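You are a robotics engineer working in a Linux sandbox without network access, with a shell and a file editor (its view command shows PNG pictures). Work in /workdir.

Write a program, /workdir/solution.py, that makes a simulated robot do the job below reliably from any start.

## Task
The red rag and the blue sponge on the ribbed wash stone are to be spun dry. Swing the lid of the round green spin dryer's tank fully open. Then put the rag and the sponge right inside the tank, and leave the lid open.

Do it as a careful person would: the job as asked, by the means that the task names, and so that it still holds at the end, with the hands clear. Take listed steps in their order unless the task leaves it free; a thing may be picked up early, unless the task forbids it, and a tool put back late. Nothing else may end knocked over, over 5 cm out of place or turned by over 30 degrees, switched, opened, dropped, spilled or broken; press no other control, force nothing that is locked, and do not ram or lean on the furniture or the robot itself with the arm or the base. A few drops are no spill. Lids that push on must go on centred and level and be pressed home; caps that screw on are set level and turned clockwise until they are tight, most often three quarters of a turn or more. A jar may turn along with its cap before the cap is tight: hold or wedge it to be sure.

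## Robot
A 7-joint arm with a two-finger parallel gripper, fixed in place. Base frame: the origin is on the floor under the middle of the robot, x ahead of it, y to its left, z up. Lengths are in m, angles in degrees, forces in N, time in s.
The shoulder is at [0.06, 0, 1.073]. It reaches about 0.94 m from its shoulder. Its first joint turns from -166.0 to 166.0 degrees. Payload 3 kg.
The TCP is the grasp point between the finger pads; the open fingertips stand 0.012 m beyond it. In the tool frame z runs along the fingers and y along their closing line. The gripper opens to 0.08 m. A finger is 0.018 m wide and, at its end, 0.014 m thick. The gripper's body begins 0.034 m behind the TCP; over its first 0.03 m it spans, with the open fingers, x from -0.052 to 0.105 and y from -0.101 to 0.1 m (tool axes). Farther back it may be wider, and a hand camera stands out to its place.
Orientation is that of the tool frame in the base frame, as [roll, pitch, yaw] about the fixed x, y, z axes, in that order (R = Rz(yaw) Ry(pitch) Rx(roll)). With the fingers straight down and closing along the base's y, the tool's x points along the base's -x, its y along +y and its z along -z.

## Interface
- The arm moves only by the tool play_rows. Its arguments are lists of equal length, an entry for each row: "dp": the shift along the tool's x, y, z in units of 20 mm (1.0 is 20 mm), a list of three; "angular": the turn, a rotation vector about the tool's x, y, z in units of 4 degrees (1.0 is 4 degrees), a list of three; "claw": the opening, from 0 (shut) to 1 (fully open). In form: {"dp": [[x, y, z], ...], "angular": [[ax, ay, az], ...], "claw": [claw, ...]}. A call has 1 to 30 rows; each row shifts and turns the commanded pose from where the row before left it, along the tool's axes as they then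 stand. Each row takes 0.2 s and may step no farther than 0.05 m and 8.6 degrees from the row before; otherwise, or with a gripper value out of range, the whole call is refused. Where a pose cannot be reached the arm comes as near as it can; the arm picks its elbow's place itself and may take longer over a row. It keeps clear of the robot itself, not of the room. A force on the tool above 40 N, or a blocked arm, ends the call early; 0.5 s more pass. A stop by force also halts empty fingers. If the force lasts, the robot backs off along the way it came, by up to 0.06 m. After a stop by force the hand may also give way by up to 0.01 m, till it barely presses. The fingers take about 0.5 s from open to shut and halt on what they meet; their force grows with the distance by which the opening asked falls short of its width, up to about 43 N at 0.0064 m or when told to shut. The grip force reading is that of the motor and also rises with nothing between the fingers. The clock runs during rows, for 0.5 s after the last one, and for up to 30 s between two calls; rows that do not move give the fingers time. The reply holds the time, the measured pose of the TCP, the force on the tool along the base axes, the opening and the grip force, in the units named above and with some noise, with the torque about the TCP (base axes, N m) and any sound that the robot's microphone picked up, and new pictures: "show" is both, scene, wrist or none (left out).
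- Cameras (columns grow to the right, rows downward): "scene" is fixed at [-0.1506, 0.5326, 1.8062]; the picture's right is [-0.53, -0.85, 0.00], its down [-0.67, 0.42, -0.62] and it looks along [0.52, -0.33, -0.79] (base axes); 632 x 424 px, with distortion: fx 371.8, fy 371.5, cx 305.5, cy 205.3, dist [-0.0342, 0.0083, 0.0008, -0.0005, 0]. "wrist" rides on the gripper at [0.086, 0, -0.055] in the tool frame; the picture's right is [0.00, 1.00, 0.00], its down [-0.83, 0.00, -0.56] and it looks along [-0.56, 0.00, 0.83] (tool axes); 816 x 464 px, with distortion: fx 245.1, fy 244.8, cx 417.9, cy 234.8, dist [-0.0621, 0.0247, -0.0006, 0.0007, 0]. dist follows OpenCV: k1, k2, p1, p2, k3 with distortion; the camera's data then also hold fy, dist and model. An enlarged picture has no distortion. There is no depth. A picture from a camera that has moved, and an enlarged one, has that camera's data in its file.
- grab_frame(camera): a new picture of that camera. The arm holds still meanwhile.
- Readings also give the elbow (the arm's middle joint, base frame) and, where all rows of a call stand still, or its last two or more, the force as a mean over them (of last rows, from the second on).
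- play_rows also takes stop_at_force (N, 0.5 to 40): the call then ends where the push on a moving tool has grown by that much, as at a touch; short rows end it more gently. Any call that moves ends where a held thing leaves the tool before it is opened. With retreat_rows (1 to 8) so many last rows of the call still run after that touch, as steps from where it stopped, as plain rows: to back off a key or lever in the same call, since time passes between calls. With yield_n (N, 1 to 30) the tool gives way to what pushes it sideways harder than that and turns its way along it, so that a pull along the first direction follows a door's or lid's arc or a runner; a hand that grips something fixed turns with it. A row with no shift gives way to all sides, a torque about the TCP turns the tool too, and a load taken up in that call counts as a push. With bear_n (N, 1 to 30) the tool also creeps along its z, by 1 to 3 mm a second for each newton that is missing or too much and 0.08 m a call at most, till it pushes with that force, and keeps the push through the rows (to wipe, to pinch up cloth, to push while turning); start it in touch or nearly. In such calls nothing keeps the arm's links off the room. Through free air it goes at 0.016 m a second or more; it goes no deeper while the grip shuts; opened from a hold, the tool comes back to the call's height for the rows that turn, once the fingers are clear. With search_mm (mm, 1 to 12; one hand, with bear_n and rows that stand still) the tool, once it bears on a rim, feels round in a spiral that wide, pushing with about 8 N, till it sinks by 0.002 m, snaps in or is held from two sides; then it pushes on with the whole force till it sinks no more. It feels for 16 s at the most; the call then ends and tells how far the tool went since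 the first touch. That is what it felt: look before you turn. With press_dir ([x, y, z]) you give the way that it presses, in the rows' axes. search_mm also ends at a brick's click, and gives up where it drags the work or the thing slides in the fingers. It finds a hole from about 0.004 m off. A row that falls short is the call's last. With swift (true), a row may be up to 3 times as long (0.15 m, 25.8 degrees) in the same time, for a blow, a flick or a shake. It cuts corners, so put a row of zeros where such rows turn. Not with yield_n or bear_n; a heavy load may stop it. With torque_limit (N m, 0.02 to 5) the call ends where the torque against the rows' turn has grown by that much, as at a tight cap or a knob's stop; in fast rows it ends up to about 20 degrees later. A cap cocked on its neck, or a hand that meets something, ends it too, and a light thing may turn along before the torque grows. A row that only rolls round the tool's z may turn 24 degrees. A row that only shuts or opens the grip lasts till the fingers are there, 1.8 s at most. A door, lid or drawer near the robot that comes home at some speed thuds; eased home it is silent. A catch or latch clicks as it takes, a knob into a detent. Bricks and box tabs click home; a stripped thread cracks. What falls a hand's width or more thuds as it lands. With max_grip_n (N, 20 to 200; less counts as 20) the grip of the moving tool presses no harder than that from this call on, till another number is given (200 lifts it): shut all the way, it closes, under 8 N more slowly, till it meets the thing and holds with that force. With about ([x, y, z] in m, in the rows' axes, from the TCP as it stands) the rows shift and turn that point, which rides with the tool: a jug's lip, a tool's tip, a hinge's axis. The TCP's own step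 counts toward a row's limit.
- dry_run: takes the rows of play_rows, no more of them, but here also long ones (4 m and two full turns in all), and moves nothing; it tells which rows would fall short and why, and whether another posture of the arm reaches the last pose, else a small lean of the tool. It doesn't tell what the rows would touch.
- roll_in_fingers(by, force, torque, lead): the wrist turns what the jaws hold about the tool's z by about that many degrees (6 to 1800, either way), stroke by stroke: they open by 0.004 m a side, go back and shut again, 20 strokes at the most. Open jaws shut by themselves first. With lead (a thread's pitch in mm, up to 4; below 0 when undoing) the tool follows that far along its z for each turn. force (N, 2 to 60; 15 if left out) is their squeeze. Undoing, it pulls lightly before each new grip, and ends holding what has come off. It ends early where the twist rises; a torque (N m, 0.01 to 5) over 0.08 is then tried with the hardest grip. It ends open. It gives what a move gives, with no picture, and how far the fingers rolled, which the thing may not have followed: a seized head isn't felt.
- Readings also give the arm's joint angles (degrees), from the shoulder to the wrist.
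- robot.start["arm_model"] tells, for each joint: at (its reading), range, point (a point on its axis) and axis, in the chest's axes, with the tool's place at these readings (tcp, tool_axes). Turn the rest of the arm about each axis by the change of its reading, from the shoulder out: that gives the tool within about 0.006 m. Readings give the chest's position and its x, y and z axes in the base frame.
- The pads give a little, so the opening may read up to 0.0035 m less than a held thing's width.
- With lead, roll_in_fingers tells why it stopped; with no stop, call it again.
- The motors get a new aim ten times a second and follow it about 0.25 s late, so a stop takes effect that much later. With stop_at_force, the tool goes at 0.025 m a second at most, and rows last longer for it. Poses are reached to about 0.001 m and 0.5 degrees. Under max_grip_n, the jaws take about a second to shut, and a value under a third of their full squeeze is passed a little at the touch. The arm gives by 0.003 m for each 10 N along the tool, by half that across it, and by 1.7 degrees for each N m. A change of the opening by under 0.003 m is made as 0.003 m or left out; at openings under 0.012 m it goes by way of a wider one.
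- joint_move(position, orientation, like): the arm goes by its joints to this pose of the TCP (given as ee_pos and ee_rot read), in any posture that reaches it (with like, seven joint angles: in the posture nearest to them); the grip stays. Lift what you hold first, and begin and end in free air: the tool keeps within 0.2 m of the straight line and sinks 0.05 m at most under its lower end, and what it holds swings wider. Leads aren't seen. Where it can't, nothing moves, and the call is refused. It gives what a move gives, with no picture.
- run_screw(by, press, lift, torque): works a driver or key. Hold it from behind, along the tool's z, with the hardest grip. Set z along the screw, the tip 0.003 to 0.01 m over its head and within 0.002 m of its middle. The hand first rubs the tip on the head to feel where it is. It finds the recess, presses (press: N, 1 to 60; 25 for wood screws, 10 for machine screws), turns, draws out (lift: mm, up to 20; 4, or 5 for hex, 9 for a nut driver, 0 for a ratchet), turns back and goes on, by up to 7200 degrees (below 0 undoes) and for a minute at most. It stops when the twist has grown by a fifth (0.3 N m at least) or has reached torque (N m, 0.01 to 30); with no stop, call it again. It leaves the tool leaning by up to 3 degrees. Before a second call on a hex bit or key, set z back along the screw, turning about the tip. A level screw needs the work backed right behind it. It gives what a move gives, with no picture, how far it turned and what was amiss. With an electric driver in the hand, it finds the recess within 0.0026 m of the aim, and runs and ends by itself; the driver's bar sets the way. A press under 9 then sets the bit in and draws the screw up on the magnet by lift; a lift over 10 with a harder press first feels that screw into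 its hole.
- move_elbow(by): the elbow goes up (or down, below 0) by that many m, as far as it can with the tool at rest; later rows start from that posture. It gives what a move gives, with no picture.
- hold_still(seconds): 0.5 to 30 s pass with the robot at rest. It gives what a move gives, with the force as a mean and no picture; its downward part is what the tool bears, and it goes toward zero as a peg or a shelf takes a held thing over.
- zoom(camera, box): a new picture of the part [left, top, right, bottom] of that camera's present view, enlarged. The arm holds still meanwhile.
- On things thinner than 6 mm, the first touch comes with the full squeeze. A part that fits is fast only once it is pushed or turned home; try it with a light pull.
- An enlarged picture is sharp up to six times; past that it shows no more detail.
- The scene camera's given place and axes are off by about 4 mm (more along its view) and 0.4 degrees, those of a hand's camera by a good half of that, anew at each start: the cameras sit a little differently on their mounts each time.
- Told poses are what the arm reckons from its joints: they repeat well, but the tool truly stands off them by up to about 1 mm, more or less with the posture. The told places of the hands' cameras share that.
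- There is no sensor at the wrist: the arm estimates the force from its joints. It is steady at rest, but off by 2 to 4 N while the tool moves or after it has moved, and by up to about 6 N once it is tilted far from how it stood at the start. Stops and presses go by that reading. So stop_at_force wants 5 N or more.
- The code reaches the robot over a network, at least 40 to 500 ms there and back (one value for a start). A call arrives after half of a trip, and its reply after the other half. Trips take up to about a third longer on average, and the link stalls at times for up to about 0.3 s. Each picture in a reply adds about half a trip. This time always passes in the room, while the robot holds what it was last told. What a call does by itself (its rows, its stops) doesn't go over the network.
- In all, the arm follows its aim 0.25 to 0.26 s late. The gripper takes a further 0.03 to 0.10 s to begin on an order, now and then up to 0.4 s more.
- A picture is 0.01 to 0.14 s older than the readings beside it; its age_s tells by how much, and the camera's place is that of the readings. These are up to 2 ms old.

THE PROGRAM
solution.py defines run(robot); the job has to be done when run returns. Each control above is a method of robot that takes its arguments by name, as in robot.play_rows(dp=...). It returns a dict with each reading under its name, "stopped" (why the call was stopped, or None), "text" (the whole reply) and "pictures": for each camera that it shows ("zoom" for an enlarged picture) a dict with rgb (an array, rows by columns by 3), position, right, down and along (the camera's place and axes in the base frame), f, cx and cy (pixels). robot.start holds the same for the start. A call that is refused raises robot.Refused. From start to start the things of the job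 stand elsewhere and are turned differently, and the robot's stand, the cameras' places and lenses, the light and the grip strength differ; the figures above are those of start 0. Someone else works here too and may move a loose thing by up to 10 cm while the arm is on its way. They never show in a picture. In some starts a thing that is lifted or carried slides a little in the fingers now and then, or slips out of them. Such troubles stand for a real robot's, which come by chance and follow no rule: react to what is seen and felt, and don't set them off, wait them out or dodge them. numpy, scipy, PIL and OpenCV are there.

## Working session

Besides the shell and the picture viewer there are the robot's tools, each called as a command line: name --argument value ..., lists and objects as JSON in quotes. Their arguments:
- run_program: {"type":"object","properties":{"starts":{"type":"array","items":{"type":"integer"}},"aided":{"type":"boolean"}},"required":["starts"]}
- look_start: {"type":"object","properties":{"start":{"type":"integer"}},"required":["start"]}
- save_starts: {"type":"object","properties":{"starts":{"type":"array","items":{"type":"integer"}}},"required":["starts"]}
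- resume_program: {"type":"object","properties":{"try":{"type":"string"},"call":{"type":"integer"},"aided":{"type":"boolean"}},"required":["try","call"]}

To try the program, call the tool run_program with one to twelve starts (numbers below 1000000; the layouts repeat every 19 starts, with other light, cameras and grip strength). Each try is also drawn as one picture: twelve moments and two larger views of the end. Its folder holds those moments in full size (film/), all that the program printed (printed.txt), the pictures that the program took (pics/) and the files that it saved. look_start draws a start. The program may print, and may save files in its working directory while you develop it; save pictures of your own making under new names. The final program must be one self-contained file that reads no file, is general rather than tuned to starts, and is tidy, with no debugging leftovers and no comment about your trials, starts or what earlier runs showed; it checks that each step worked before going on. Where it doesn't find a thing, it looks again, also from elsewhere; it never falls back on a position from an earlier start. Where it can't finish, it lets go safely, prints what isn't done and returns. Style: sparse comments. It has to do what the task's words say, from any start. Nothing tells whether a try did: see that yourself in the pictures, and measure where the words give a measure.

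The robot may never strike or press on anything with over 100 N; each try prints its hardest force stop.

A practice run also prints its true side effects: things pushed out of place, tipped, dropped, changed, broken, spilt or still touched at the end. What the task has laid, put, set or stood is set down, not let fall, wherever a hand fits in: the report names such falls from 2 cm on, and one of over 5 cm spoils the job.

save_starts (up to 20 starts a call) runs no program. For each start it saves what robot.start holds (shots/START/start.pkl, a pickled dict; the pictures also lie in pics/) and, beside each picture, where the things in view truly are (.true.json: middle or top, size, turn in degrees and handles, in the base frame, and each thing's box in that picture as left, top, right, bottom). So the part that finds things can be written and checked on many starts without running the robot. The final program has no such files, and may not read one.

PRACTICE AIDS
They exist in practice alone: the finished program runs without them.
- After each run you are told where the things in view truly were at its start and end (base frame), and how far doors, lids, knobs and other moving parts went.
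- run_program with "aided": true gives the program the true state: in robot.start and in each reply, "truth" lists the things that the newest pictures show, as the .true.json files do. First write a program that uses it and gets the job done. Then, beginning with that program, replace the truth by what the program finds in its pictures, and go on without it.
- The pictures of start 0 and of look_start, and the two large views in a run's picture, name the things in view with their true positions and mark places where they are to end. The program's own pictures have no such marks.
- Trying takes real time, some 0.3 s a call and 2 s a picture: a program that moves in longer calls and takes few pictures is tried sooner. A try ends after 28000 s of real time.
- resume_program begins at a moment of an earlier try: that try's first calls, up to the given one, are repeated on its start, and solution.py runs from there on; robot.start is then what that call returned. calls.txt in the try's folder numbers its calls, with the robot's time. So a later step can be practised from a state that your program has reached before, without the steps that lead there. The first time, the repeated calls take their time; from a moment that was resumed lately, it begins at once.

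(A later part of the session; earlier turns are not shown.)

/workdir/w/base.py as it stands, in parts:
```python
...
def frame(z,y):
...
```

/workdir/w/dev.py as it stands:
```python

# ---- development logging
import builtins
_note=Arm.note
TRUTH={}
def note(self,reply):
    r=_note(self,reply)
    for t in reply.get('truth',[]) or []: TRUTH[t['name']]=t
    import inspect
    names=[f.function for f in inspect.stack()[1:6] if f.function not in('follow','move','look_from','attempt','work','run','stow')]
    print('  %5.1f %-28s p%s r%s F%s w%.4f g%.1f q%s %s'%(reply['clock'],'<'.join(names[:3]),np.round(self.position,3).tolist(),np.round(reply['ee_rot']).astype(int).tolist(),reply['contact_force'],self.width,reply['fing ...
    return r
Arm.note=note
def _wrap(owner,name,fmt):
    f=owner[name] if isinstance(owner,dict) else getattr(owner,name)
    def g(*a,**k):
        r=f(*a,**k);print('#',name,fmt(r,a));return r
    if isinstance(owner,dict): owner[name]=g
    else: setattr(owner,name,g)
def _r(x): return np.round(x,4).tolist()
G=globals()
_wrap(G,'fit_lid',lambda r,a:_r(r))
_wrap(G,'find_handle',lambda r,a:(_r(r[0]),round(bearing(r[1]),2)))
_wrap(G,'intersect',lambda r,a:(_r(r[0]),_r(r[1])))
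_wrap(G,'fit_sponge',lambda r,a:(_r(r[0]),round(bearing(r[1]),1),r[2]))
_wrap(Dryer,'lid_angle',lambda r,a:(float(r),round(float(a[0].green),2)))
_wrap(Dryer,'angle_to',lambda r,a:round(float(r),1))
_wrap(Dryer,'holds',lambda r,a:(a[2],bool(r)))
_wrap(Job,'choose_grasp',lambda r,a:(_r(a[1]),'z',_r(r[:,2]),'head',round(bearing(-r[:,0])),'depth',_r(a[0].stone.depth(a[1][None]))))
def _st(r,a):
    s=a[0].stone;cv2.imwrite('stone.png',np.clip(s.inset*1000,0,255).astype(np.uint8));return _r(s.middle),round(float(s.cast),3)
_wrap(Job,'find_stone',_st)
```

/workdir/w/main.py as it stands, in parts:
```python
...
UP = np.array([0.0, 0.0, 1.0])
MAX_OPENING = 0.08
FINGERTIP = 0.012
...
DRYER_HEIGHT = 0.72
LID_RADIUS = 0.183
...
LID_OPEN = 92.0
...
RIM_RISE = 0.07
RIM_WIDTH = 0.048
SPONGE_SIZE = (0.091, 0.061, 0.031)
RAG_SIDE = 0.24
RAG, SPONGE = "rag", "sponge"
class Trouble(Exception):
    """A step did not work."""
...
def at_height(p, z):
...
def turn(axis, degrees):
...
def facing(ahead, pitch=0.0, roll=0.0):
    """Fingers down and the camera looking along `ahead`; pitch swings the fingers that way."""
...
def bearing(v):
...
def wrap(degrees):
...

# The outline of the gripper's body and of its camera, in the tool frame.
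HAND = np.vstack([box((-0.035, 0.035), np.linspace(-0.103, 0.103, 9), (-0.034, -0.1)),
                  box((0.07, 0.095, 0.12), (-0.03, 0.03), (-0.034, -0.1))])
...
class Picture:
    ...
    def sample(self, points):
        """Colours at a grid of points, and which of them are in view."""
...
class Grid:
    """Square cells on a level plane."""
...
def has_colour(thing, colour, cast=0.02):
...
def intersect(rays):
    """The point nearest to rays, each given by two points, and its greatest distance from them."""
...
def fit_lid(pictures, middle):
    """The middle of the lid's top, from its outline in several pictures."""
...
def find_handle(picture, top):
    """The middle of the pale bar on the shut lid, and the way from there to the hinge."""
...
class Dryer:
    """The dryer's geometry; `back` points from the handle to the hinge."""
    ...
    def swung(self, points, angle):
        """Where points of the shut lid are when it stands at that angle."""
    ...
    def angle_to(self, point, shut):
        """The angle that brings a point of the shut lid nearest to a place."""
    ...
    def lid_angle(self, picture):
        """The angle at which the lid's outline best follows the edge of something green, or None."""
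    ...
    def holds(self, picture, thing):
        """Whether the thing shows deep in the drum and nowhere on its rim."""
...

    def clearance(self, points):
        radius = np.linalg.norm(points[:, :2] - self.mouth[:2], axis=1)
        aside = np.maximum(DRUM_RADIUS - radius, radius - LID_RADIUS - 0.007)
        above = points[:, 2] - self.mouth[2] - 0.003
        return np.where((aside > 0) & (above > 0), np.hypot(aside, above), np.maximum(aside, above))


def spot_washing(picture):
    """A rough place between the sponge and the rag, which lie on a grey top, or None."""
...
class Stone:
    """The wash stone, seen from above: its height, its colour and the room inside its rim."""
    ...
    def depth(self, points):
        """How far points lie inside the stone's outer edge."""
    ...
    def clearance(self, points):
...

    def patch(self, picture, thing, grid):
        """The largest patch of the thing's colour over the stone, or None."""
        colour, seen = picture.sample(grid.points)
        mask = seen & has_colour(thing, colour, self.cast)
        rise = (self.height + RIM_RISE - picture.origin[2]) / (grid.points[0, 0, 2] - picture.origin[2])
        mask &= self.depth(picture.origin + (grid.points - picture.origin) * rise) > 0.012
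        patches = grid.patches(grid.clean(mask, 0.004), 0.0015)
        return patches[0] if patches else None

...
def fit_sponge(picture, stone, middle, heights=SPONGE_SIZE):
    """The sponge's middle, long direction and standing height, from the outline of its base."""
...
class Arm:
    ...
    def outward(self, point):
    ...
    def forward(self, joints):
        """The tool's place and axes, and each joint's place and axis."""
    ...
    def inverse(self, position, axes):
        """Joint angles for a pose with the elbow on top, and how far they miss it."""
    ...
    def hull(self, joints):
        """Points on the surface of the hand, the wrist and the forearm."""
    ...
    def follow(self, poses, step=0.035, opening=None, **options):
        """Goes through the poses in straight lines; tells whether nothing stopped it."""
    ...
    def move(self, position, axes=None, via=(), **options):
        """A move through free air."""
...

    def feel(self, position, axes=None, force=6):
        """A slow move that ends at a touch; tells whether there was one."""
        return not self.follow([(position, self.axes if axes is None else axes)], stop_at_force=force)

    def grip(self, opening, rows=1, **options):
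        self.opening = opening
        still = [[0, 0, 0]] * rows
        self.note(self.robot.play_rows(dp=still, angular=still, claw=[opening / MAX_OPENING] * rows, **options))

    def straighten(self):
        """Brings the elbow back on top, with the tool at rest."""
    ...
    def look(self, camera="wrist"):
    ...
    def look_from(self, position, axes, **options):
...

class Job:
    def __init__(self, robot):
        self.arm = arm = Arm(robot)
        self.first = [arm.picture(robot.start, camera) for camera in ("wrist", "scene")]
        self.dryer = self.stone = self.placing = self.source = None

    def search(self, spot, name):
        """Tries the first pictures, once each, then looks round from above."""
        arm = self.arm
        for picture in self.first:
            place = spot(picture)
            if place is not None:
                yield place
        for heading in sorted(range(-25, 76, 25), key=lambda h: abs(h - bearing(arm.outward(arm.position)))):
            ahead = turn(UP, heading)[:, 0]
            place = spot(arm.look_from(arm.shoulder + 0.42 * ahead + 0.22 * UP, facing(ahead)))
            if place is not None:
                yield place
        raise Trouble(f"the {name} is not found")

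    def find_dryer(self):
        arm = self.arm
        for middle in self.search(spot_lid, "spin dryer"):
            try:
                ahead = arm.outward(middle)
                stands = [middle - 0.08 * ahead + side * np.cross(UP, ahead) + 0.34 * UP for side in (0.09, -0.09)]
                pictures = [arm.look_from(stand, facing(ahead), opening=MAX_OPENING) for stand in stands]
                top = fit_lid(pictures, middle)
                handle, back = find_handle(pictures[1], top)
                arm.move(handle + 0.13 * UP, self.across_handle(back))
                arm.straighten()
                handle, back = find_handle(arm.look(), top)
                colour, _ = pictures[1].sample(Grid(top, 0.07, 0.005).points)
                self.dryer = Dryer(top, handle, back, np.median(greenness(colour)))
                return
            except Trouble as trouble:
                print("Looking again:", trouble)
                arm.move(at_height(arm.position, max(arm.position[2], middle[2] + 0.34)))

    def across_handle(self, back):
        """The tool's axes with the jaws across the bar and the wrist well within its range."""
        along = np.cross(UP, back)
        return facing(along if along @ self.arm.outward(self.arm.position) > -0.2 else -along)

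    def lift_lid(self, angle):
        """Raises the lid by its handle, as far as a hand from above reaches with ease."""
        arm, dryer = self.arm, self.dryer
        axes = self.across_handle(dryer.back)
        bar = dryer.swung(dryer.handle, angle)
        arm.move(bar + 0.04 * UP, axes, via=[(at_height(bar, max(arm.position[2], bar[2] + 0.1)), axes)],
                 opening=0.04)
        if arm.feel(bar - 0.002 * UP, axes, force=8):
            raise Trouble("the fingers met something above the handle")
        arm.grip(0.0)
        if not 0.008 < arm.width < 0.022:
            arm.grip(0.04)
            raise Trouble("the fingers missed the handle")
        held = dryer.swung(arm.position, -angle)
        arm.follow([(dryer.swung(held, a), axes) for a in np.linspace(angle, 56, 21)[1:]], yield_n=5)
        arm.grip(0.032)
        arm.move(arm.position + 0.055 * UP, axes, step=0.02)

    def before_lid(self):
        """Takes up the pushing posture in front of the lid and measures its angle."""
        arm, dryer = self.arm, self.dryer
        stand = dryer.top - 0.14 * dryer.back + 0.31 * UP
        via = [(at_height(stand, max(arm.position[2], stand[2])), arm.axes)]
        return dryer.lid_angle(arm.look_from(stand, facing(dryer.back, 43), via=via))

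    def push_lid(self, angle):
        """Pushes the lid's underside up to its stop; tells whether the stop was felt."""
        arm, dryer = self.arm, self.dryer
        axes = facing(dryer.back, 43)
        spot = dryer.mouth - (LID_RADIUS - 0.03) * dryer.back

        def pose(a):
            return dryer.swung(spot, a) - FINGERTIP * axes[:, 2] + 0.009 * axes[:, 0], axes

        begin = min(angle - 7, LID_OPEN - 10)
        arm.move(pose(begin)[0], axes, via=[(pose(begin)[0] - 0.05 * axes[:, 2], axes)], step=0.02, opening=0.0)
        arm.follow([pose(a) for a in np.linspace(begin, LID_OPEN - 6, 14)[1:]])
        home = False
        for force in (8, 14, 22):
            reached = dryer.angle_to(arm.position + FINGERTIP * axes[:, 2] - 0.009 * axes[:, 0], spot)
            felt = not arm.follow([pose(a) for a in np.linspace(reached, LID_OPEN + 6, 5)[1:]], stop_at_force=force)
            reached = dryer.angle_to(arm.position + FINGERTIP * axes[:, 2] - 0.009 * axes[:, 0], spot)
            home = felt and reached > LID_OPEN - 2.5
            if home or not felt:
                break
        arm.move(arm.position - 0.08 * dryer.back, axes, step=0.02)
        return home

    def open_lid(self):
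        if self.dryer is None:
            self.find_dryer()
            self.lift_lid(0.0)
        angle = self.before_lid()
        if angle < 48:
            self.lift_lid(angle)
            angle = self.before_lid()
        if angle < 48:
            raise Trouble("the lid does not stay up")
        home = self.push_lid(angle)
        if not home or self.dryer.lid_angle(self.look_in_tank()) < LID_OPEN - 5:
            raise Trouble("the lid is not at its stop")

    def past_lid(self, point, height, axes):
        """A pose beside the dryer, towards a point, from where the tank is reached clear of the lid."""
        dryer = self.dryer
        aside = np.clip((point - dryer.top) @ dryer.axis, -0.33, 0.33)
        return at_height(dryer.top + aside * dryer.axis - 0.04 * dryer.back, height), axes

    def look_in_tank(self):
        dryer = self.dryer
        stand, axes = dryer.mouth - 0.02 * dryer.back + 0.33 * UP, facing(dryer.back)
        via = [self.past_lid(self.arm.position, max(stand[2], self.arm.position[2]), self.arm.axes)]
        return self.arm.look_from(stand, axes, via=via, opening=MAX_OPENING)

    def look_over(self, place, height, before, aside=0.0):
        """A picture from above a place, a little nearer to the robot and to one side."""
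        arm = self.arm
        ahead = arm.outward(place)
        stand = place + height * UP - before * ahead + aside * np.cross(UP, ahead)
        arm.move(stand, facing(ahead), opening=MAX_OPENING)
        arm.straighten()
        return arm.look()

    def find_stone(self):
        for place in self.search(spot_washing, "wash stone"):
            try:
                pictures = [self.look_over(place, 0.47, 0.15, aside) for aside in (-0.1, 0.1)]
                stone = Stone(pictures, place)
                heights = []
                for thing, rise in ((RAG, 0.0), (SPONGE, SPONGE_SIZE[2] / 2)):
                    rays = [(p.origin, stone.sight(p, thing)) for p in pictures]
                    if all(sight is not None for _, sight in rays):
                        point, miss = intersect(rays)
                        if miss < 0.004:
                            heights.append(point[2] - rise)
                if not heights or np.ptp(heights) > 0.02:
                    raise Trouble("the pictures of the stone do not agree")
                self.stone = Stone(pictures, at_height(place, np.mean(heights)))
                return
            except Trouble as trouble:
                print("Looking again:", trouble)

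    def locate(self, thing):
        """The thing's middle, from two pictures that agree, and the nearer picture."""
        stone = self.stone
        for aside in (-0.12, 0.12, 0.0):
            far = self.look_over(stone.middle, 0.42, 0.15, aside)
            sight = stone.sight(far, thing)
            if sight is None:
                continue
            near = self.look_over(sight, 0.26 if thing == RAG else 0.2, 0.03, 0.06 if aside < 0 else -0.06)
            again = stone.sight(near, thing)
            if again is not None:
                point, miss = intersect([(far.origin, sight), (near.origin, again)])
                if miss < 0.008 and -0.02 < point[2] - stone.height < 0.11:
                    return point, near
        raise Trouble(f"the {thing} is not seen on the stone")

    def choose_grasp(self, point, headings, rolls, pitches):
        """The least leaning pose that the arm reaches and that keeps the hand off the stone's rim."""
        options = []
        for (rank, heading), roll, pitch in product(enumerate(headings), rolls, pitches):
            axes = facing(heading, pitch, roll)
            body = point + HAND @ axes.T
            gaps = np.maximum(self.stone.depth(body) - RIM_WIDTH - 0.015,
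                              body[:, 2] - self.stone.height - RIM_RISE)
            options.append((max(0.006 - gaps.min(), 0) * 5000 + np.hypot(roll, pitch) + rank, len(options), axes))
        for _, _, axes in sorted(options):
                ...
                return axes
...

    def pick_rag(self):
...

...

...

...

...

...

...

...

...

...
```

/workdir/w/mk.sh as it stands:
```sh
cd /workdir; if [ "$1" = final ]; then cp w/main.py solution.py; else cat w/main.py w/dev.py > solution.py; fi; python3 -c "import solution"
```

```bash
cd /workdir && python3 - <<'E'
s=open('w/main.py').read()
def rep(a,b):
    global s
    assert s.count(a)==1,(s.count(a),a)
    s=s.replace(a,b)
def between(a,b,new):
    global s
    i=s.index(a);j=s.index(b,i) if b else len(s)
    s=s[:i]+new+s[j:]

between('    def clearance(self, points):\n        return np.maximum(self.depth','    def patch(','''    def clearance(self, points):
        """How far points are from the rounded rim."""
        radius = RIM_WIDTH / 2
        inward = np.maximum(self.depth(points) - radius, 0)
        upward = np.maximum(points[:, 2] - (self.height + RIM_RISE - radius), 0)
        return np.hypot(inward, upward) - radius

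''')
between('    def feel(self','    def grip(self','''    def touch(self, position, axes, step=0.003):
        """Creeps towards a place; tells whether it met something, twice at the same spot."""
        last = None
        for _ in range(5):
            if self.follow([(position, axes)], step=step, stop_at_force=6):
                return False
            if last is not None and np.linalg.norm(self.position - last) < 0.002:
                break
            last = self.position
        return True

''')
between('class Job:',None,'''class Job:
    def __init__(self, robot):
        self.arm = arm = Arm(robot)
        self.first = [arm.picture(robot.start, camera) for camera in ("wrist", "scene")]
        self.dryer = self.stone = self.placing = self.source = None
        self.carried = set()

    def search(self, spot, name):
        """Yields places from the first pictures, then from a look round."""
        arm = self.arm
        for picture in self.first:
            place = spot(picture)
            if place is not None:
                yield place
        for heading in sorted(range(-25, 76, 25), key=lambda h: abs(h - bearing(arm.outward(arm.position)))):
            ahead = turn(UP, heading)[:, 0]
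            place = spot(arm.look_from(arm.shoulder + 0.42 * ahead + 0.22 * UP, facing(ahead)))
            if place is not None:
                yield place
        raise Trouble(f"the {name} is not found")

    def find_dryer(self):
        """Measures the shut lid by sight, and its height by touch on both sides of the handle."""
        arm = self.arm
        for middle in self.search(spot_lid, "spin dryer"):
            try:
                ahead = arm.outward(middle)
                stands = [middle - 0.08 * ahead + side * np.cross(UP, ahead) + 0.34 * UP for side in (0.09, -0.09)]
                pictures = [arm.look_from(stand, facing(ahead), opening=MAX_OPENING) for stand in stands]
                top = fit_lid(pictures, middle)
                handle, back = find_handle(pictures[1], top)
                arm.move(handle + 0.13 * UP, self.across_handle(back))
                arm.straighten()
                handle, back = find_handle(arm.look(), top)
                axes = self.across_handle(back)
                arm.move(handle + 0.035 * UP, axes, opening=0.04)
                felt = arm.touch(at_height(handle, top[2] + FINGERTIP - 0.02), axes)
                if not felt or abs(arm.position[2] - FINGERTIP - top[2]) > 0.018:
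                    raise Trouble("the lid is not felt where it was seen")
                self.dryer = Dryer(at_height(top, arm.position[2] - FINGERTIP), handle, back)
                return
            except Trouble as trouble:
                print("Looking again:", trouble)
                arm.move(at_height(arm.position, max(arm.position[2], middle[2] + 0.34)))

    def across_handle(self, back):
        """The tool's axes with the jaws across the bar and the wrist well within its range."""
        along = np.cross(UP, back)
        return facing(along if along @ self.arm.outward(self.arm.position) > -0.2 else -along)

    def lift_lid(self, angle):
        """Raises the lid by its handle, as far as a hand from above reaches with ease."""
        arm, dryer = self.arm, self.dryer
        axes = self.across_handle(dryer.back)
        bar = dryer.swung(dryer.handle, angle)
        if np.linalg.norm(arm.position - bar) > 0.05:
            via = [(at_height(bar, max(arm.position[2], bar[2] + 0.1)), axes)]
            arm.move(bar + 0.04 * UP, axes, via=via, opening=0.045)
            if arm.touch(bar, axes):
                raise Trouble("the fingers met something above the handle")
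        arm.move(bar, axes)
        arm.grip(0.0)
        if not 0.008 < arm.width < 0.022:
            arm.grip(0.04)
            raise Trouble("the fingers missed the handle")
        held = dryer.swung(arm.position, -angle)
        arm.follow([(dryer.swung(held, a), axes) for a in np.linspace(angle, 56, 21)[1:]], yield_n=5)
        arm.grip(0.032)
        arm.move(arm.position + 0.055 * UP, axes, step=0.02)

    def measure_lid(self):
        """The lid's angle, seen from in front of it."""
        arm, dryer = self.arm, self.dryer
        for before, aside, pitch in ((0.14, 0.0, 43), (0.14, 0.1, 25), (0.17, -0.05, 10)):
            stand = dryer.top - before * dryer.back + aside * dryer.axis + 0.31 * UP
            via = [(at_height(stand, max(arm.position[2], stand[2])), arm.axes)]
            angle = dryer.lid_angle(arm.look_from(stand, facing(dryer.back, pitch), via=via, opening=MAX_OPENING))
            if angle is not None:
                return angle
        raise Trouble("the lid is not seen")

    def push_lid(self, angle):
        """Pushes the lid's underside up to its stop; tells whether the stop was felt."""
        arm, dryer = self.arm, self.dryer
        axes = facing(dryer.back, 43)
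        spot = dryer.mouth - (LID_RADIUS - 0.03) * dryer.back
        tip = axes @ (-0.009, 0, FINGERTIP)

        def arc(first, last, count):
            return [(dryer.swung(spot, a) - tip, axes) for a in np.linspace(first, last, count)]

        (begin, _), *way = arc(min(angle - 7, LID_OPEN - 10), LID_OPEN - 4, 14)
        arm.move(begin, axes, via=[(begin - 0.05 * axes[:, 2], axes)], step=0.02, opening=0.0)
        arm.follow(way)
        reached, home = dryer.angle_to(arm.position + tip, spot), False
        for force in (8, 14, 22):
            felt = not arm.follow(arc(reached, LID_OPEN + 5, 4)[1:], step=0.002, stop_at_force=force)
            reached = dryer.angle_to(arm.position + tip, spot)
            home = felt and reached > LID_OPEN - 2
            if home or not felt:
                break
        arm.move(arm.position - 0.08 * dryer.back, axes, step=0.02)
        return home

    def open_lid(self):
        angle = 0.0 if self.dryer is None else self.measure_lid()
        if angle < 4:
            self.find_dryer()
            angle = 0.0
        if angle < 48:
            self.lift_lid(angle)
            angle = self.measure_lid()
        if angle < 48:
            raise Trouble("the lid is not up yet")
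        if not self.push_lid(angle) or self.measure_lid() < LID_OPEN - 6:
            raise Trouble("the lid is not at its stop")

    def past_lid(self, height, axes):
        """A pose beside the dryer, on the hand's side, from where the tank is reached clear of the lid."""
        dryer = self.dryer
        aside = np.clip((self.arm.position - dryer.top) @ dryer.axis, -0.33, 0.33)
        return at_height(dryer.top + aside * dryer.axis - 0.04 * dryer.back, height), axes

    def in_tank(self, thing):
        arm, dryer = self.arm, self.dryer
        for before, aside in ((0.02, 0.0), (0.05, 0.06)):
            stand = dryer.mouth - before * dryer.back + aside * dryer.axis + 0.33 * UP
            via = [self.past_lid(max(stand[2], arm.position[2]), arm.axes)]
            if dryer.holds(arm.look_from(stand, facing(dryer.back), via=via, opening=MAX_OPENING), thing):
                return True
        return False

    def look_over(self, place, height, before, aside=0.0):
        """A picture from above a place, a little nearer to the robot and to one side."""
        arm = self.arm
        ahead = arm.outward(place)
        stand = place + height * UP - before * ahead + aside * np.cross(UP, ahead)
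        arm.move(stand, facing(ahead), opening=MAX_OPENING)
        arm.straighten()
        return arm.look()

    def find_stone(self):
        for place in self.search(spot_washing, "wash stone"):
            try:
                pictures = [self.look_over(place, 0.47, 0.15, aside) for aside in (-0.1, 0.1)]
                stone = Stone(pictures, place)
                heights = []
                for thing, rise in ((RAG, 0.0), (SPONGE, SPONGE_SIZE[2] / 2)):
                    rays = [(p.origin, stone.sight(p, thing)) for p in pictures]
                    if all(sight is not None for _, sight in rays):
                        point, miss = intersect(rays)
                        if miss < 0.004:
                            heights.append(point[2] - rise)
                if not heights or np.ptp(heights) > 0.02:
                    raise Trouble("the pictures of the stone do not agree")
                self.stone = Stone(pictures, at_height(place, np.mean(heights)))
                return
            except Trouble as trouble:
                print("Looking again:", trouble)

    def locate(self, thing):
        """The thing's middle, from two pictures that agree, and the nearer picture."""
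        stone = self.stone
        for aside in (-0.12, 0.12, 0.0):
            far = self.look_over(stone.middle, 0.42, 0.15, aside)
            sight = stone.sight(far, thing)
            if sight is None:
                continue
            near = self.look_over(sight, 0.26 if thing == RAG else 0.2, 0.03, 0.06 if aside < 0 else -0.06)
            again = stone.sight(near, thing)
            if again is not None:
                point, miss = intersect([(far.origin, sight), (near.origin, again)])
                if miss < 0.008 and -0.02 < point[2] - stone.height < 0.11:
                    return point, near
        raise Trouble(f"the {thing} is not seen on the stone")

    def choose_grasp(self, point, headings, rolls, pitches):
        """The least leaning pose with the fingertips down at a point and the hand off the stone's rim."""
        options = []
        for (rank, heading), roll, pitch in product(enumerate(headings), rolls, pitches):
            axes = facing(heading, pitch, roll)
            position = point + abs(axes[2]) @ OPEN_TIP * UP
            gap = self.stone.clearance(position + HAND @ axes.T).min()
            options.append((max(0.011 - gap, 0) * 5000 + np.hypot(roll, pitch) + rank, position, axes))
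        for _, position, axes in sorted(options, key=lambda option: option[0]):
            twist = wrap(bearing(-axes[:, 0]) - bearing(self.arm.outward(point)))
            if -120 < twist < 150 and self.arm.inverse(position, axes)[1] < 0.002:
                return position, axes
        raise Trouble("there is no room to take it")

    def pick_rag(self):
        arm, stone = self.arm, self.stone
        middle, picture = self.locate(RAG)
        grid = Grid(middle, 0.25, 0.002)
        patch = stone.patch(picture, RAG, grid)
        if patch is None:
            raise Trouble("the rag is not where it was seen")
        inside = ndimage.distance_transform_edt(patch) * grid.cell
        roomy = np.minimum(stone.depth(grid.points), RIM_WIDTH + 0.14)
        merit = np.minimum(inside, 0.04) * 3 + roomy / 2 - np.linalg.norm(grid.points - middle, axis=2) / 4
        best = np.unravel_index(np.where(patch, merit, -1).argmax(), merit.shape)
        point = grid.points[best]
        headings = [turn(UP, a) @ self.dryer.back for a in (0, -30, 30, -60, 60, -90, 90, 120, 150)]
        position, axes = self.choose_grasp(at_height(point, stone.height), headings, (0,), (0, -12, -24))
        above = at_height(point, max(point[2], stone.height) + 0.05)
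        picture = arm.look_from(above, axes, via=[(above + 0.08 * UP, axes)], opening=0.064)
        colour, seen = picture.sample(Grid(point, min(0.6 * inside[best], 0.045), 0.003).points)
        if has_colour(RAG, colour, stone.cast)[seen].mean() < 0.85:
            raise Trouble("the rag has moved")
        if not arm.touch(position - 0.025 * UP, axes):
            raise Trouble("the stone is not felt under the rag")
        arm.grip(0.064, rows=2, bear_n=6)
        arm.grip(0.0, rows=2, bear_n=6, max_grip_n=200)

    def pick_sponge(self):
        arm, stone = self.arm, self.stone
        middle, picture = self.locate(SPONGE)
        middle, along, height = fit_sponge(picture, stone, middle)
        tips = middle + (height / 2 - min(height, 0.04)) * UP
        position, axes = self.choose_grasp(tips, (along, -along), (0, -5, 5, -9, 9, -14, 14, -20, 20),
                                           (0, -8, -16, -24))
        above = position - 0.065 * axes[:, 2]
        picture = arm.look_from(above, axes, via=[(above + 0.06 * UP, axes)], opening=MAX_OPENING)
        again, direction, _ = fit_sponge(picture, stone, middle, (height,))
        if np.linalg.norm(again - middle) > 0.018 or abs(direction @ along) < np.cos(np.radians(10)):
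            raise Trouble("the sponge has moved")
        position = position + (again - middle) - along * ((again - middle) @ along) / 2
        arm.move(position - 0.042 * axes[:, 2], axes)
        if arm.touch(position + 0.009 * axes[:, 2], axes):
            if arm.position[2] > position[2] + 0.011:
                raise Trouble("the hand met something above the sponge")
            arm.move(arm.position - 0.003 * axes[:, 2], axes)
        arm.grip(0.0, max_grip_n=20)

    def holding(self):
        return self.arm.opening == 0 and self.arm.width > 0.001

    def carry(self, thing, poses, step=0.03):
        """Goes through the poses; a stop for a mere shift in the fingers does not end it."""
        arm = self.arm
        for position, axes in poses:
            for _ in range(4):
                arm.follow([(position, axes)], step=step)
                if not self.holding():
                    raise Trouble(f"the {thing} is not in the fingers")
                if "left the tool" not in (arm.reply["stopped"] or ""):
                    break
            if np.linalg.norm(arm.position - position) > 0.015:
                raise Trouble(f"the way is blocked for the {thing}")

    def plan_placing(self):
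        """The deepest pose in the drum that keeps the hand and the wrist clear of its wall and rim."""
        arm, dryer = self.arm, self.dryer
        lowest = dryer.floor[2] + 0.028
        seed, _ = arm.inverse(at_height(dryer.floor, lowest), facing(arm.outward(dryer.floor), -8))

        # Unknowns: the joints in tens of degrees, the clearance and the missing depth in cm.
        def margins(x):
            position, axes, _, _ = arm.forward(x[:7] * 10)
            return np.r_[dryer.clearance(arm.hull(x[:7] * 10)) * 100 - x[7],
                         (lowest - position[2]) * 100 + x[8],
                         (-axes[2, 2] - np.cos(np.radians(13))) * 100]

        bounds = (arm.limits + (2, -2)) / 10
        bounds[2], bounds[3, 0], bounds[6] = (-0.01, 0.01), 3.8, (seed[6] / 10 - 2.5, seed[6] / 10 + 2.5)
        best = minimize(lambda x: 1.5 * x[8] - x[7], np.r_[seed / 10, 1.5, 5], method="SLSQP",
                        bounds=[*bounds, (1.5, 5), (0, 20)], constraints={"type": "ineq", "fun": margins}).x
        if margins(best).min() < -0.3:
            raise Trouble("the hand does not fit into the tank")
        position, axes, _, _ = arm.forward(best[:7] * 10)
        return at_height(position, max(position[2], lowest)), axes

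    def set_down(self, position, axes):
        arm = self.arm
        arm.touch(position, axes, step=0.004)
        arm.grip(MAX_OPENING, rows=4)
        arm.move(arm.position + 0.08 * UP, axes, step=0.015)
        self.rise()

    def rise(self):
        """Lifts the hand straight up, clear of the tank or the stone."""
        arm = self.arm
        if arm.position[2] < DRYER_HEIGHT + 0.25:
            arm.follow([(at_height(arm.position, DRYER_HEIGHT + 0.28), arm.axes)], step=0.03)

    def stow(self, thing):
        arm, dryer = self.arm, self.dryer
        if self.placing is None:
            self.placing = self.plan_placing()
        if not self.holding():
            if thing in self.carried and self.in_tank(thing):
                return
            self.carried.discard(thing)
            if self.stone is None:
                self.find_stone()
            (self.pick_rag if thing == RAG else self.pick_sponge)()
            self.source = arm.position, arm.axes
        bottom, axes = self.placing
        height = self.stone.height + RIM_RISE + (RAG_SIDE if thing == RAG else 0.09)
        self.carry(thing, [(at_height(arm.position, height), arm.axes)], step=0.02)
        self.carried.add(thing)
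        self.carry(thing, [self.past_lid(height, axes), (at_height(bottom, height), axes)])
        arm.straighten()
        self.carry(thing, [(bottom + 0.075 * UP, axes)], step=0.025)
        self.set_down(bottom, axes)
        if not self.in_tank(thing):
            raise Trouble(f"the {thing} is not seen in the tank")

    def put_back(self):
        """Sets what the hand still holds down where it was taken."""
        position, axes = self.source
        height = self.stone.height + RIM_RISE + RAG_SIDE
        via = [(at_height(self.arm.position, height), self.arm.axes), (at_height(position, height), axes)]
        self.arm.move(position + 0.06 * UP, axes, via=via)
        self.set_down(position, axes)

    def attempt(self, step, *arguments):
        try:
            step(*arguments)
            return True
        except (Trouble, self.arm.robot.Refused) as trouble:
            print("That did not work:", trouble)
            self.rise()
            return False

    def check_lid(self):
        if self.measure_lid() < LID_OPEN - 6:
            self.open_lid()

    def work(self):
        """Does the job and returns what is left undone."""
        if not any(self.attempt(self.open_lid) for _ in range(5)):
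            return ["the lid is not fully open", "the rag and the sponge are not in the tank"]
        left = [RAG, SPONGE]
        for _ in range(14):
            if self.attempt(self.stow, left[0]):
                left.pop(0)
            elif not self.holding():
                left.reverse()
            if not left:
                break
        if self.holding():
            self.attempt(self.put_back)
        undone = [f"the {thing} is not in the tank" for thing in left]
        if not any(self.attempt(self.check_lid) for _ in range(2)):
            undone.append("the lid is not seen to be fully open")
        return undone


def run(robot):
    undone = Job(robot).work()
    print("Not done: " + "; ".join(undone) if undone else "Done.")
''')
rep('''# The outline of the gripper's body''','''# The outer corner of an open fingertip, and the outline of the gripper's body''')
rep('''and of its camera, in the tool frame.
''','''and camera, in the tool frame.
OPEN_TIP = np.array([0.009, 0.054, FINGERTIP])
''')
open('w/main.py','w').write(s)

open('w/dev.py','w').write('''

# ---- development logging
import builtins, inspect
_log=open('log.txt','w') if __name__!='solution' or True else None
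def log(*a): print(*a,file=_log,flush=True) if False else (_log.write(' '.join(map(str,a))+'\\n'),_log.flush())
def print(*a,**k): builtins.print(*a);log('!!',*a)
_note=Arm.note
def note(self,reply):
    r=_note(self,reply)
    names=[f.function for f in inspect.stack()[1:7] if f.function not in('follow','move','look_from','attempt','work','run','<genexpr>')]
    snd=[l for l in reply['text'].split('\\n') if 'sound' in l.lower() or 'hear' in l.lower()] if 'text' in reply else []
    log('%5.1f %-24s p%s r%s F%s w%.4f g%.1f q%s %s'%(reply['clock'],'<'.join(names[:2]),np.round(self.position,3).tolist(),np.round(reply['ee_rot']).astype(int).tolist(),reply['contact_force'],self.width,reply['finger_force'],np.round(self.joints).astype(int).tolist(),(reply.get('stopped') or '')[8:62]+(' SOUND '+snd[0] if snd else '')))
    return r
Arm.note=note
def _wrap(owner,name,fmt):
    f=owner[name] if isinstance(owner,dict) else getattr(owner,name)
    def g(*a,**k):
        r=f(*a,**k);log('#',name,fmt(r,a));return r
    if isinstance(owner,dict): owner[name]=g
    else: setattr(owner,name,g)
def _r(x): return np.round(x,4).tolist()
G=globals()
_wrap(G,'fit_lid',lambda r,a:_r(r))
_wrap(G,'find_handle',lambda r,a:(_r(r[0]),round(float(bearing(r[1])),2)))
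_wrap(G,'intersect',lambda r,a:(_r(r[0]),_r(r[1])))
_wrap(G,'fit_sponge',lambda r,a:(_r(r[0]),round(float(bearing(r[1])),1),r[2]))
_wrap(Dryer,'lid_angle',lambda r,a:r)
_wrap(Dryer,'angle_to',lambda r,a:round(float(r),1))
_wrap(Dryer,'holds',lambda r,a:(a[2],bool(r)))
_wrap(Job,'choose_grasp',lambda r,a:(_r(r[0]),'z',_r(r[1][:,2]),'head',round(bearing(-r[1][:,0])),'depth',_r(a[0].stone.depth(a[1][None]))))
def _st(r,a):
    s=a[0].stone;cv2.imwrite('stone.png',np.clip(s.inset*1000,0,255).astype(np.uint8));return _r(s.middle),round(float(s.cast),3)
_wrap(Job,'find_stone',_st)
''')
E
sh w/mk.sh; rm -f log.txt
```

```text
(no output)
```

run_program --starts '[104,100,101]'

```text
start 104: the program ran to its end; ended at 159 s after 76 calls; force stops 0; side effects: none; picture: runs/009_start104/film.png
truly, at the start (base frame, m): spin dryer lid middle [0.684, 0.09, 0.713], turned to -0.0 degrees (shut 0.0, open 92.0); sponge middle [0.212, 0.353, 0.825]; red rag middle [0.268, 0.554, 0.81], its own corners [[0.282, 0.38, 0.809], [0.438, 0.559, 0.811], [0.258, 0.72, 0.81], [0.101, 0.54, 0.812]], 100% lying open
truly, at the end (base frame, m): spin dryer lid middle [0.818, 0.224, 0.894], turned to 92.0 degrees (shut 0.0, open 92.0); sponge middle [0.681, 0.099, 0.491]; red rag middle [0.672, 0.061, 0.469], its own corners [[0.612, 0.141, 0.462], [0.715, 0.03, 0.461], [0.694, 0.06, 0.461], [0.593, 0.115, 0.467]], 29% lying open; spin dryer dial middle [0.52, -0.046, 0.63], turned to -0.0 degrees (shut 0.0, open 90.0)
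truly, parts that move: spin dryer lid turns from 0 (shut) to 92 (open) degrees: -0 at the start, -0 to 92 on the way, 92 at the end; water heater gas valve turns from 0 (shut) to 90 (open) degrees: -0 at the start, -0 to -0 on the way, -0 at the end; spin dryer dial turns from 0 (shut) to 90 (open) degrees: -0 at the start, -0 to -0 on the way, -0 at the end
Done.

start 100: the program ran to its end; ended at 154 s after 77 calls; force stops 1, the hardest at 40 N; side effects: none; picture: runs/009_start100/film.png
truly, at the start (base frame, m): spin dryer lid middle [0.684, 0.09, 0.713], turned to -0.0 degrees (shut 0.0, open 92.0); sponge middle [0.212, 0.353, 0.825]; red rag middle [0.268, 0.554, 0.81], its own corners [[0.282, 0.38, 0.809], [0.438, 0.559, 0.811], [0.258, 0.72, 0.81], [0.101, 0.54, 0.812]], 100% lying open
truly, at the end (base frame, m): spin dryer lid middle [0.818, 0.224, 0.894], turned to 92.0 degrees (shut 0.0, open 92.0); spin dryer dial middle [0.52, -0.046, 0.63], turned to -0.0 degrees (shut 0.0, open 90.0)
truly, parts that move: spin dryer lid turns from 0 (shut) to 92 (open) degrees: -0 at the start, -0 to 92 on the way, 92 at the end; water heater gas valve turns from 0 (shut) to 90 (open) degrees: -0 at the start, -0 to -0 on the way, -0 at the end; spin dryer dial turns from 0 (shut) to 90 (open) degrees: -0 at the start, -0 to -0 on the way, -0 at the end
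Done.

start 101: the program ran to its end; ended at 158 s after 76 calls; force stops 0; side effects: none; picture: runs/009_start101/film.png
truly, at the start (base frame, m): spin dryer lid middle [0.684, 0.09, 0.713], turned to -0.0 degrees (shut 0.0, open 92.0); sponge middle [0.212, 0.353, 0.825]; red rag middle [0.269, 0.554, 0.81], its own corners [[0.282, 0.379, 0.809], [0.439, 0.559, 0.811], [0.258, 0.72, 0.81], [0.101, 0.54, 0.812]], 100% lying open
truly, at the end (base frame, m): spin dryer lid middle [0.818, 0.224, 0.894], turned to 92.0 degrees (shut 0.0, open 92.0); spin dryer dial middle [0.52, -0.046, 0.63], turned to -0.0 degrees (shut 0.0, open 90.0); water heater gas valve middle [0.866, -0.284, 0.9], turned to -0.0 degrees (shut 0.0, open 90.0)
truly, parts that move: spin dryer lid turns from 0 (shut) to 92 (open) degrees: -0 at the start, -0 to 92 on the way, 92 at the end; water heater gas valve turns from 0 (shut) to 90 (open) degrees: -0 at the start, -0 to -0 on the way, -0 at the end; spin dryer dial turns from 0 (shut) to 90 (open) degrees: -0 at the start, -0 to -0 on the way, -0 at the end
Done.
```

```bash
cd /workdir && cut -c1-200 runs/009_start100/log.txt | sed -E 's/ q\[[^]]*\]//' | grep -v -E "look_over|straighten"; grep -E "pick_sponge|carry|set_down" runs/009_start104/log.txt | sed -E 's/ q\[[^]]*\]//' | tail -14 | cut -c1-170
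```

```text
  0.0 __init__<__init__        p[0.39, -0.089, 1.342] r[-180, 0, 180] F[0.0, 0.0, 0.0] w0.0802 g0.1 
  3.2 find_dryer<open_lid      p[0.588, 0.168, 1.06] r[180, 0, -172] F[-0.7, -0.1, 0.4] w0.0802 g0.1 
  5.2 find_dryer<open_lid      p[0.614, -0.012, 1.061] r[180, 0, -172] F[-2.1, -1.0, 1.8] w0.0802 g0.0 
# fit_lid [0.6863, 0.0882, 0.7179]
# find_handle ([0.5864, -0.011, 0.7539], 44.8)
  7.6 find_dryer<open_lid      p[0.586, -0.011, 0.884] r[-180, 0, 135] F[-1.6, 0.1, 0.7] w0.0802 g0.1 
# find_handle ([0.5864, -0.0113, 0.7539], 44.9)
  8.9 find_dryer<open_lid      p[0.586, -0.011, 0.789] r[180, 0, 135] F[-1.4, -0.2, 1.0] w0.0399 g0.1 
 13.7 touch<find_dryer         p[0.586, -0.012, 0.734] r[180, 0, 135] F[1.5, -0.2, 1.1] w0.0399 g0.1 in row 21: the force on the tool changed by as much as
 14.8 touch<find_dryer         p[0.586, -0.012, 0.734] r[180, 0, 135] F[0.3, 0.5, 1.0] w0.0399 g0.0 in row 2: the force on the tool changed by as much as 
 15.6 lift_lid<open_lid        p[0.585, -0.011, 0.758] r[180, 0, 135] F[-0.9, -0.3, 0.4] w0.0399 g0.0 
 16.8 grip<lift_lid            p[0.589, -0.008, 0.759] r[180, 0, 135] F[8.3, 3.6, -0.8] w0.0137 g29.2 
 21.4 lift_lid<open_lid        p[0.71, 0.114, 1.007] r[-178, 2, 134] F[0.7, -10.9, -1.9] w0.0141 g29.3 
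 22.9 grip<lift_lid            p[0.71, 0.113, 1.007] r[-178, 2, 134] F[-1.2, -1.9, -0.4] w0.0319 g0.0 
 24.1 lift_lid<open_lid        p[0.709, 0.12, 1.062] r[180, 0, 135] F[-1.4, -1.2, 1.9] w0.0319 g0.0 
 28.6 measure_lid<open_lid     p[0.588, -0.011, 1.032] r[180, 43, -135] F[-0.5, 0.9, 2.3] w0.0802 g0.0 
# lid_angle 54.0
 30.6 push_lid<open_lid        p[0.638, 0.041, 0.957] r[180, 43, -135] F[-1.5, 0.2, 0.8] w0.0000 g21.8 
 34.0 push_lid<open_lid        p[0.791, 0.192, 1.053] r[180, 43, -136] F[-2.4, -3.7, -0.4] w0.0000 g21.1 
# angle_to 87.9
 37.2 push_lid<open_lid        p[0.807, 0.207, 1.054] r[180, 43, -135] F[0.2, -1.9, 2.5] w0.0000 g0.0 in row 13: the force on the tool passed its limit at 4
# angle_to 91.5
 38.8 push_lid<open_lid        p[0.75, 0.151, 1.054] r[-180, 43, -135] F[0.9, -0.1, 1.4] w0.0000 g0.1 
 41.1 measure_lid<open_lid     p[0.586, -0.011, 1.033] r[180, 43, -135] F[2.0, -0.2, 1.5] w0.0798 g0.0 
# lid_angle 92.0
# intersect ([0.2708, 0.5522, 0.8097], 0.0001)
# intersect ([0.2142, 0.3503, 0.8312], 0.0001)
# find_stone ([0.2771, 0.4697, 0.8127], 0.03)
# intersect ([0.2709, 0.5525, 0.8088], 0.0)
# choose_grasp ([0.2709, 0.5525, 0.8247], 'z', [0.0, 0.0, -1.0], 'head', 45, 'depth', [0.2496])
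 60.2 pick_rag<stow            p[0.27, 0.552, 0.862] r[180, 0, -135] F[0.1, -1.4, 1.6] w0.0638 g0.1 
 64.1 touch<pick_rag           p[0.271, 0.553, 0.823] r[180, 0, -135] F[0.3, -0.1, 0.6] w0.0638 g0.1 in row 16: the force on the tool changed by as much as
 65.2 touch<pick_rag           p[0.271, 0.553, 0.823] r[180, 0, -135] F[0.0, -1.5, 1.8] w0.0638 g0.1 in row 2: the force on the tool changed by as much as 
 66.2 grip<pick_rag            p[0.271, 0.553, 0.822] r[180, 0, -135] F[-0.7, -3.9, 6.9] w0.0638 g0.0 
 68.6 grip<pick_rag            p[0.27, 0.553, 0.823] r[-180, 0, -135] F[-1.1, -1.6, 6.3] w0.0027 g29.3 
 72.4 carry<stow               p[0.27, 0.554, 1.121] r[-180, 0, -135] F[-2.2, 0.8, -0.1] w0.0027 g28.9 
 75.4 carry<stow               p[0.426, 0.294, 1.123] r[176, -12, 148] F[-0.7, -1.2, -0.2] w0.0027 g29.0 
 78.4 carry<stow               p[0.691, 0.092, 1.123] r[176, -13, 148] F[-1.6, 0.1, 0.1] w0.0027 g28.9 
 84.8 carry<stow               p[0.689, 0.092, 0.566] r[176, -12, 148] F[-2.4, -0.6, 2.0] w0.0027 g29.5 
 89.2 touch<set_down           p[0.689, 0.093, 0.491] r[177, -12, 148] F[-1.0, 0.3, 1.8] w0.0027 g28.7 
 91.0 grip<set_down            p[0.689, 0.093, 0.491] r[177, -12, 148] F[-1.1, 0.5, 1.9] w0.0802 g0.0 
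 92.8 set_down<stow            p[0.69, 0.092, 0.571] r[176, -12, 148] F[-1.0, -0.2, 0.5] w0.0802 g0.0 
 96.5 rise<set_down            p[0.691, 0.091, 1.001] r[176, -12, 148] F[-0.9, -0.9, -0.5] w0.0802 g0.0 
 99.8 in_tank<stow             p[0.672, 0.073, 1.037] r[-180, 0, -135] F[-0.5, -1.3, 0.4] w0.0802 g0.0 
# holds ('rag', True)
# intersect ([0.2141, 0.3511, 0.8295], 0.0002)
# fit_sponge ([0.2129, 0.3509, 0.8282], -45.0, 0.031)
# choose_grasp ([0.2129, 0.3509, 0.8294], 'z', [-0.0616, -0.0616, -0.9962], 'head', -45, 'depth', [0.1509])
113.3 pick_sponge<stow         p[0.216, 0.355, 0.894] r[-175, 0, 135] F[-1.1, -0.6, 1.4] w0.0802 g0.1 
# fit_sponge ([0.2099, 0.3534, 0.8282], -45.0, 0.031)
114.3 pick_sponge<stow         p[0.214, 0.354, 0.871] r[-175, 0, 135] F[-0.2, -0.8, 1.0] w0.0802 g0.0 
118.5 touch<pick_sponge        p[0.212, 0.352, 0.825] r[-175, 0, 135] F[-1.5, -2.4, 1.9] w0.0798 g0.0 in row 17: the force on the tool changed by as much as
119.6 touch<pick_sponge        p[0.212, 0.352, 0.825] r[-175, 0, 135] F[-0.7, -2.4, 2.4] w0.0798 g0.0 in row 2: the force on the tool changed by as much as 
120.4 pick_sponge<stow         p[0.212, 0.352, 0.827] r[-175, 0, 135] F[-0.2, -0.1, -1.3] w0.0802 g0.1 
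123.0 grip<pick_sponge         p[0.212, 0.352, 0.828] r[-175, 0, 135] F[0.3, 1.2, -0.8] w0.0277 g13.2 
125.2 carry<stow               p[0.211, 0.351, 0.972] r[-175, 0, 135] F[-0.7, -0.2, -1.2] w0.0255 g15.3 
127.7 carry<stow               p[0.424, 0.293, 0.973] r[176, -12, 148] F[-0.6, -1.0, -0.7] w0.0255 g15.6 
130.6 carry<stow               p[0.691, 0.092, 0.974] r[176, -12, 148] F[-0.4, 0.7, -0.2] w0.0255 g15.8 
136.0 carry<stow               p[0.693, 0.091, 0.566] r[176, -12, 148] F[-1.4, 0.6, 0.7] w0.0255 g16.3 
140.6 touch<set_down           p[0.69, 0.092, 0.492] r[176, -13, 148] F[-0.1, 0.0, 1.8] w0.0255 g15.8 
142.4 grip<set_down            p[0.689, 0.092, 0.49] r[176, -13, 148] F[-0.8, -0.2, 0.3] w0.0802 g0.1 
144.2 set_down<stow            p[0.69, 0.093, 0.571] r[176, -12, 148] F[-0.2, -1.0, -0.2] w0.0802 g0.0 
147.8 rise<set_down            p[0.688, 0.092, 1.0] r[177, -12, 148] F[-1.6, -0.2, 0.9] w0.0802 g0.0 
151.2 in_tank<stow             p[0.673, 0.074, 1.037] r[-180, 0, -135] F[-0.7, -1.1, 1.3] w0.0802 g0.0 
# holds ('sponge', True)
154.1 measure_lid<check_lid    p[0.587, -0.009, 1.034] r[-180, 43, -135] F[-0.1, 1.0, 0.3] w0.0802 g0.1 
# lid_angle 93.0
!! Done.
 98.4 set_down<stow            p[0.687, 0.092, 0.57] r[177, -13, 147] F[0.3, 1.4, -1.7] w0.0797 g0.0 
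102.0 rise<set_down            p[0.688, 0.093, 1.0] r[177, -13, 147] F[-1.2, 2.7, -2.4] w0.0797 g0.0 
119.2 pick_sponge<stow         p[0.221, 0.357, 0.903] r[-171, 0, 135] F[-1.5, 0.7, -1.1] w0.0797 g0.0 
120.2 pick_sponge<stow         p[0.216, 0.359, 0.88] r[-171, 0, 135] F[-0.5, 0.2, -1.0] w0.0797 g0.0 
124.2 touch<pick_sponge        p[0.21, 0.354, 0.83] r[-171, 0, 135] F[-2.0, 1.1, 0.2] w0.0797 g0.1 
127.8 grip<pick_sponge         p[0.21, 0.353, 0.83] r[-171, 0, 135] F[-2.3, 1.2, 0.2] w0.0277 g12.8 
130.1 carry<stow               p[0.21, 0.353, 0.979] r[-171, 0, 135] F[-0.4, 0.8, -0.1] w0.0239 g17.4 
132.3 carry<stow               p[0.422, 0.294, 0.979] r[176, -12, 147] F[-2.9, 0.9, -1.8] w0.0239 g17.5 
135.3 carry<stow               p[0.689, 0.092, 0.979] r[176, -12, 147] F[-1.9, 1.4, -0.7] w0.0239 g17.6 
140.7 carry<stow               p[0.688, 0.091, 0.567] r[176, -13, 147] F[-1.0, 1.4, 0.3] w0.0239 g17.2 
145.1 touch<set_down           p[0.686, 0.092, 0.491] r[176, -13, 147] F[-1.9, 2.0, 3.2] w0.0239 g17.7 
146.9 grip<set_down            p[0.686, 0.092, 0.49] r[176, -13, 147] F[-2.6, 2.6, 0.2] w0.0796 g0.0 
148.8 set_down<stow            p[0.686, 0.092, 0.57] r[176, -12, 147] F[-1.8, 0.3, 0.5] w0.0796 g0.0 
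152.4 rise<set_down            p[0.686, 0.092, 1.001] r[177, -12, 147] F[-0.7, 1.1, -2.9] w0.0796 g0.2 
```

```bash
cd /workdir && grep -h -E "push_lid.*(stopped|in row)" runs/008_*/printed.txt runs/009*/log.txt | cut -c1-330 | sed -E 's/ +/ /g'; grep -B3 -A3 "passed its limit" runs/009_start100/log.txt | cut -c1-200; sed -n 10,22p runs/009_start100/calls.txt
```

```text
 34.7 push_lid<open_lid p[0.802, 0.212, 1.048] r[180, 43, -135] F[-2.0, 0.4, 0.2] w0.0000 g0.0 q[36, 30, -25, 94, 64, 34, -75] stopped in row 3: the force on the tool passed its limit at 42 N (the 
 33.6 push_lid<open_lid p[0.768, 0.245, 1.051] r[180, 43, -135] F[-4.3, -2.6, 3.4] w0.0000 g21.3 q[157, -32, -134, 105, 2, 14, -36] stopped in row 3: the force on the tool changed by as much as was aske
 34.5 push_lid<open_lid p[0.806, 0.209, 1.058] r[180, 43, -135] F[1.0, 4.2, 2.5] w0.0000 g31.3 q[34, 30, -25, 92, 62, 35, -73] stopped in row 3: the force on the tool changed by as much as was aske
 37.6 push_lid<open_lid p[0.839, 0.245, 1.049] r[-180, 43, -134] F[2.0, 1.5, -0.8] w0.0000 g0.1 q[28, 37, -15, 82, 54, 33, -66] stopped in row 3: the force on the tool passed its limit at 40 N (the 
 35.7 push_lid<open_lid p[0.876, 0.208, 1.052] r[180, 43, -135] F[-0.6, -1.2, 0.5] w0.0000 g28.7 q[11, 41, 2, 73, 39, 34, -60] stopped in row 3: the force on the tool changed by as much as was aske
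 33.3 push_lid<open_lid p[0.842, 0.242, 1.05] r[-180, 43, -135] F[-0.8, 1.5, -0.4] w0.0000 g0.0 q[24, 37, -10, 81, 50, 32, -64] stopped in row 3: the force on the tool passed its limit at 40 N (the 
 36.5 push_lid<open_lid p[0.803, 0.21, 1.05] r[180, 43, -135] F[0.1, 0.8, -0.1] w0.0000 g31.4 q[34, 30, -24, 93, 64, 34, -75] stopped in row 3: the force on the tool changed by as much as was aske
 39.6 push_lid<open_lid p[0.802, 0.211, 1.055] r[-180, 43, -135] F[-4.0, 1.7, 0.9] w0.0000 g27.9 q[26, 28, -13, 94, 57, 31, -72] stopped in row 3: the force on the tool changed by as much as was aske
 31.7 push_lid<open_lid p[0.803, 0.211, 1.053] r[180, 43, -135] F[1.0, 1.3, -0.4] w0.0000 g26.5 q[36, 30, -26, 93, 64, 35, -75] stopped in row 3: the force on the tool changed by as much as was aske
 50.9 push_lid<open_lid p[0.768, 0.246, 1.047] r[-180, 43, -135] F[-4.4, -4.0, 0.8] w0.0000 g33.1 q[158, -32, -135, 105, 2, 14, -36] stopped in row 3: the force on the tool changed by as much as was aske
 37.2 push_lid<open_lid p[0.807, 0.207, 1.054] r[180, 43, -135] F[0.2, -1.9, 2.5] w0.0000 g0.0 q[34, 30, -25, 92, 63, 35, -75] in row 13: the force on the tool passed its limit at 4
 37.4 push_lid<open_lid p[0.802, 0.212, 1.053] r[180, 43, -135] F[-1.3, -1.8, 0.9] w0.0000 g19.2 q[44, 33, -37, 92, 70, 39, -76] in row 14: the force on the tool changed by as much as
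 40.4 push_lid<open_lid p[0.805, 0.21, 1.054] r[-180, 43, -135] F[-1.5, 3.6, 0.7] w0.0000 g29.1 q[35, 30, -25, 93, 64, 35, -74] in row 15: the force on the tool changed by as much as
 30.6 push_lid<open_lid        p[0.638, 0.041, 0.957] r[180, 43, -135] F[-1.5, 0.2, 0.8] w0.0000 g21.8 q[28, 10, -27, 131, 82, 32, -113] 
 34.0 push_lid<open_lid        p[0.791, 0.192, 1.053] r[180, 43, -136] F[-2.4, -3.7, -0.4] w0.0000 g21.1 q[35, 27, -25, 97, 64, 34, -76] 
# angle_to 87.9
 37.2 push_lid<open_lid        p[0.807, 0.207, 1.054] r[180, 43, -135] F[0.2, -1.9, 2.5] w0.0000 g0.0 q[34, 30, -25, 92, 63, 35, -75] in row 13: the force on the tool passed its limit at 4
# angle_to 91.5
 38.8 push_lid<open_lid        p[0.75, 0.151, 1.054] r[-180, 43, -135] F[0.9, -0.1, 1.4] w0.0000 g0.1 q[34, 19, -25, 108, 65, 33, -83] 
 41.1 measure_lid<open_lid     p[0.586, -0.011, 1.033] r[180, 43, -135] F[2.0, -0.2, 1.5] w0.0798 g0.0 q[26, -9, -31, 141, 60, 32, -99] 
10 15.6 s play_rows
11 16.8 s play_rows
12 21.4 s play_rows
13 22.9 s play_rows
14 24.1 s play_rows
15 28.6 s play_rows
16 28.7 s grab_frame
17 30.6 s play_rows
18 34.0 s play_rows
19 37.2 s play_rows
20 38.8 s play_rows
21 41.1 s play_rows
22 41.2 s grab_frame
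```

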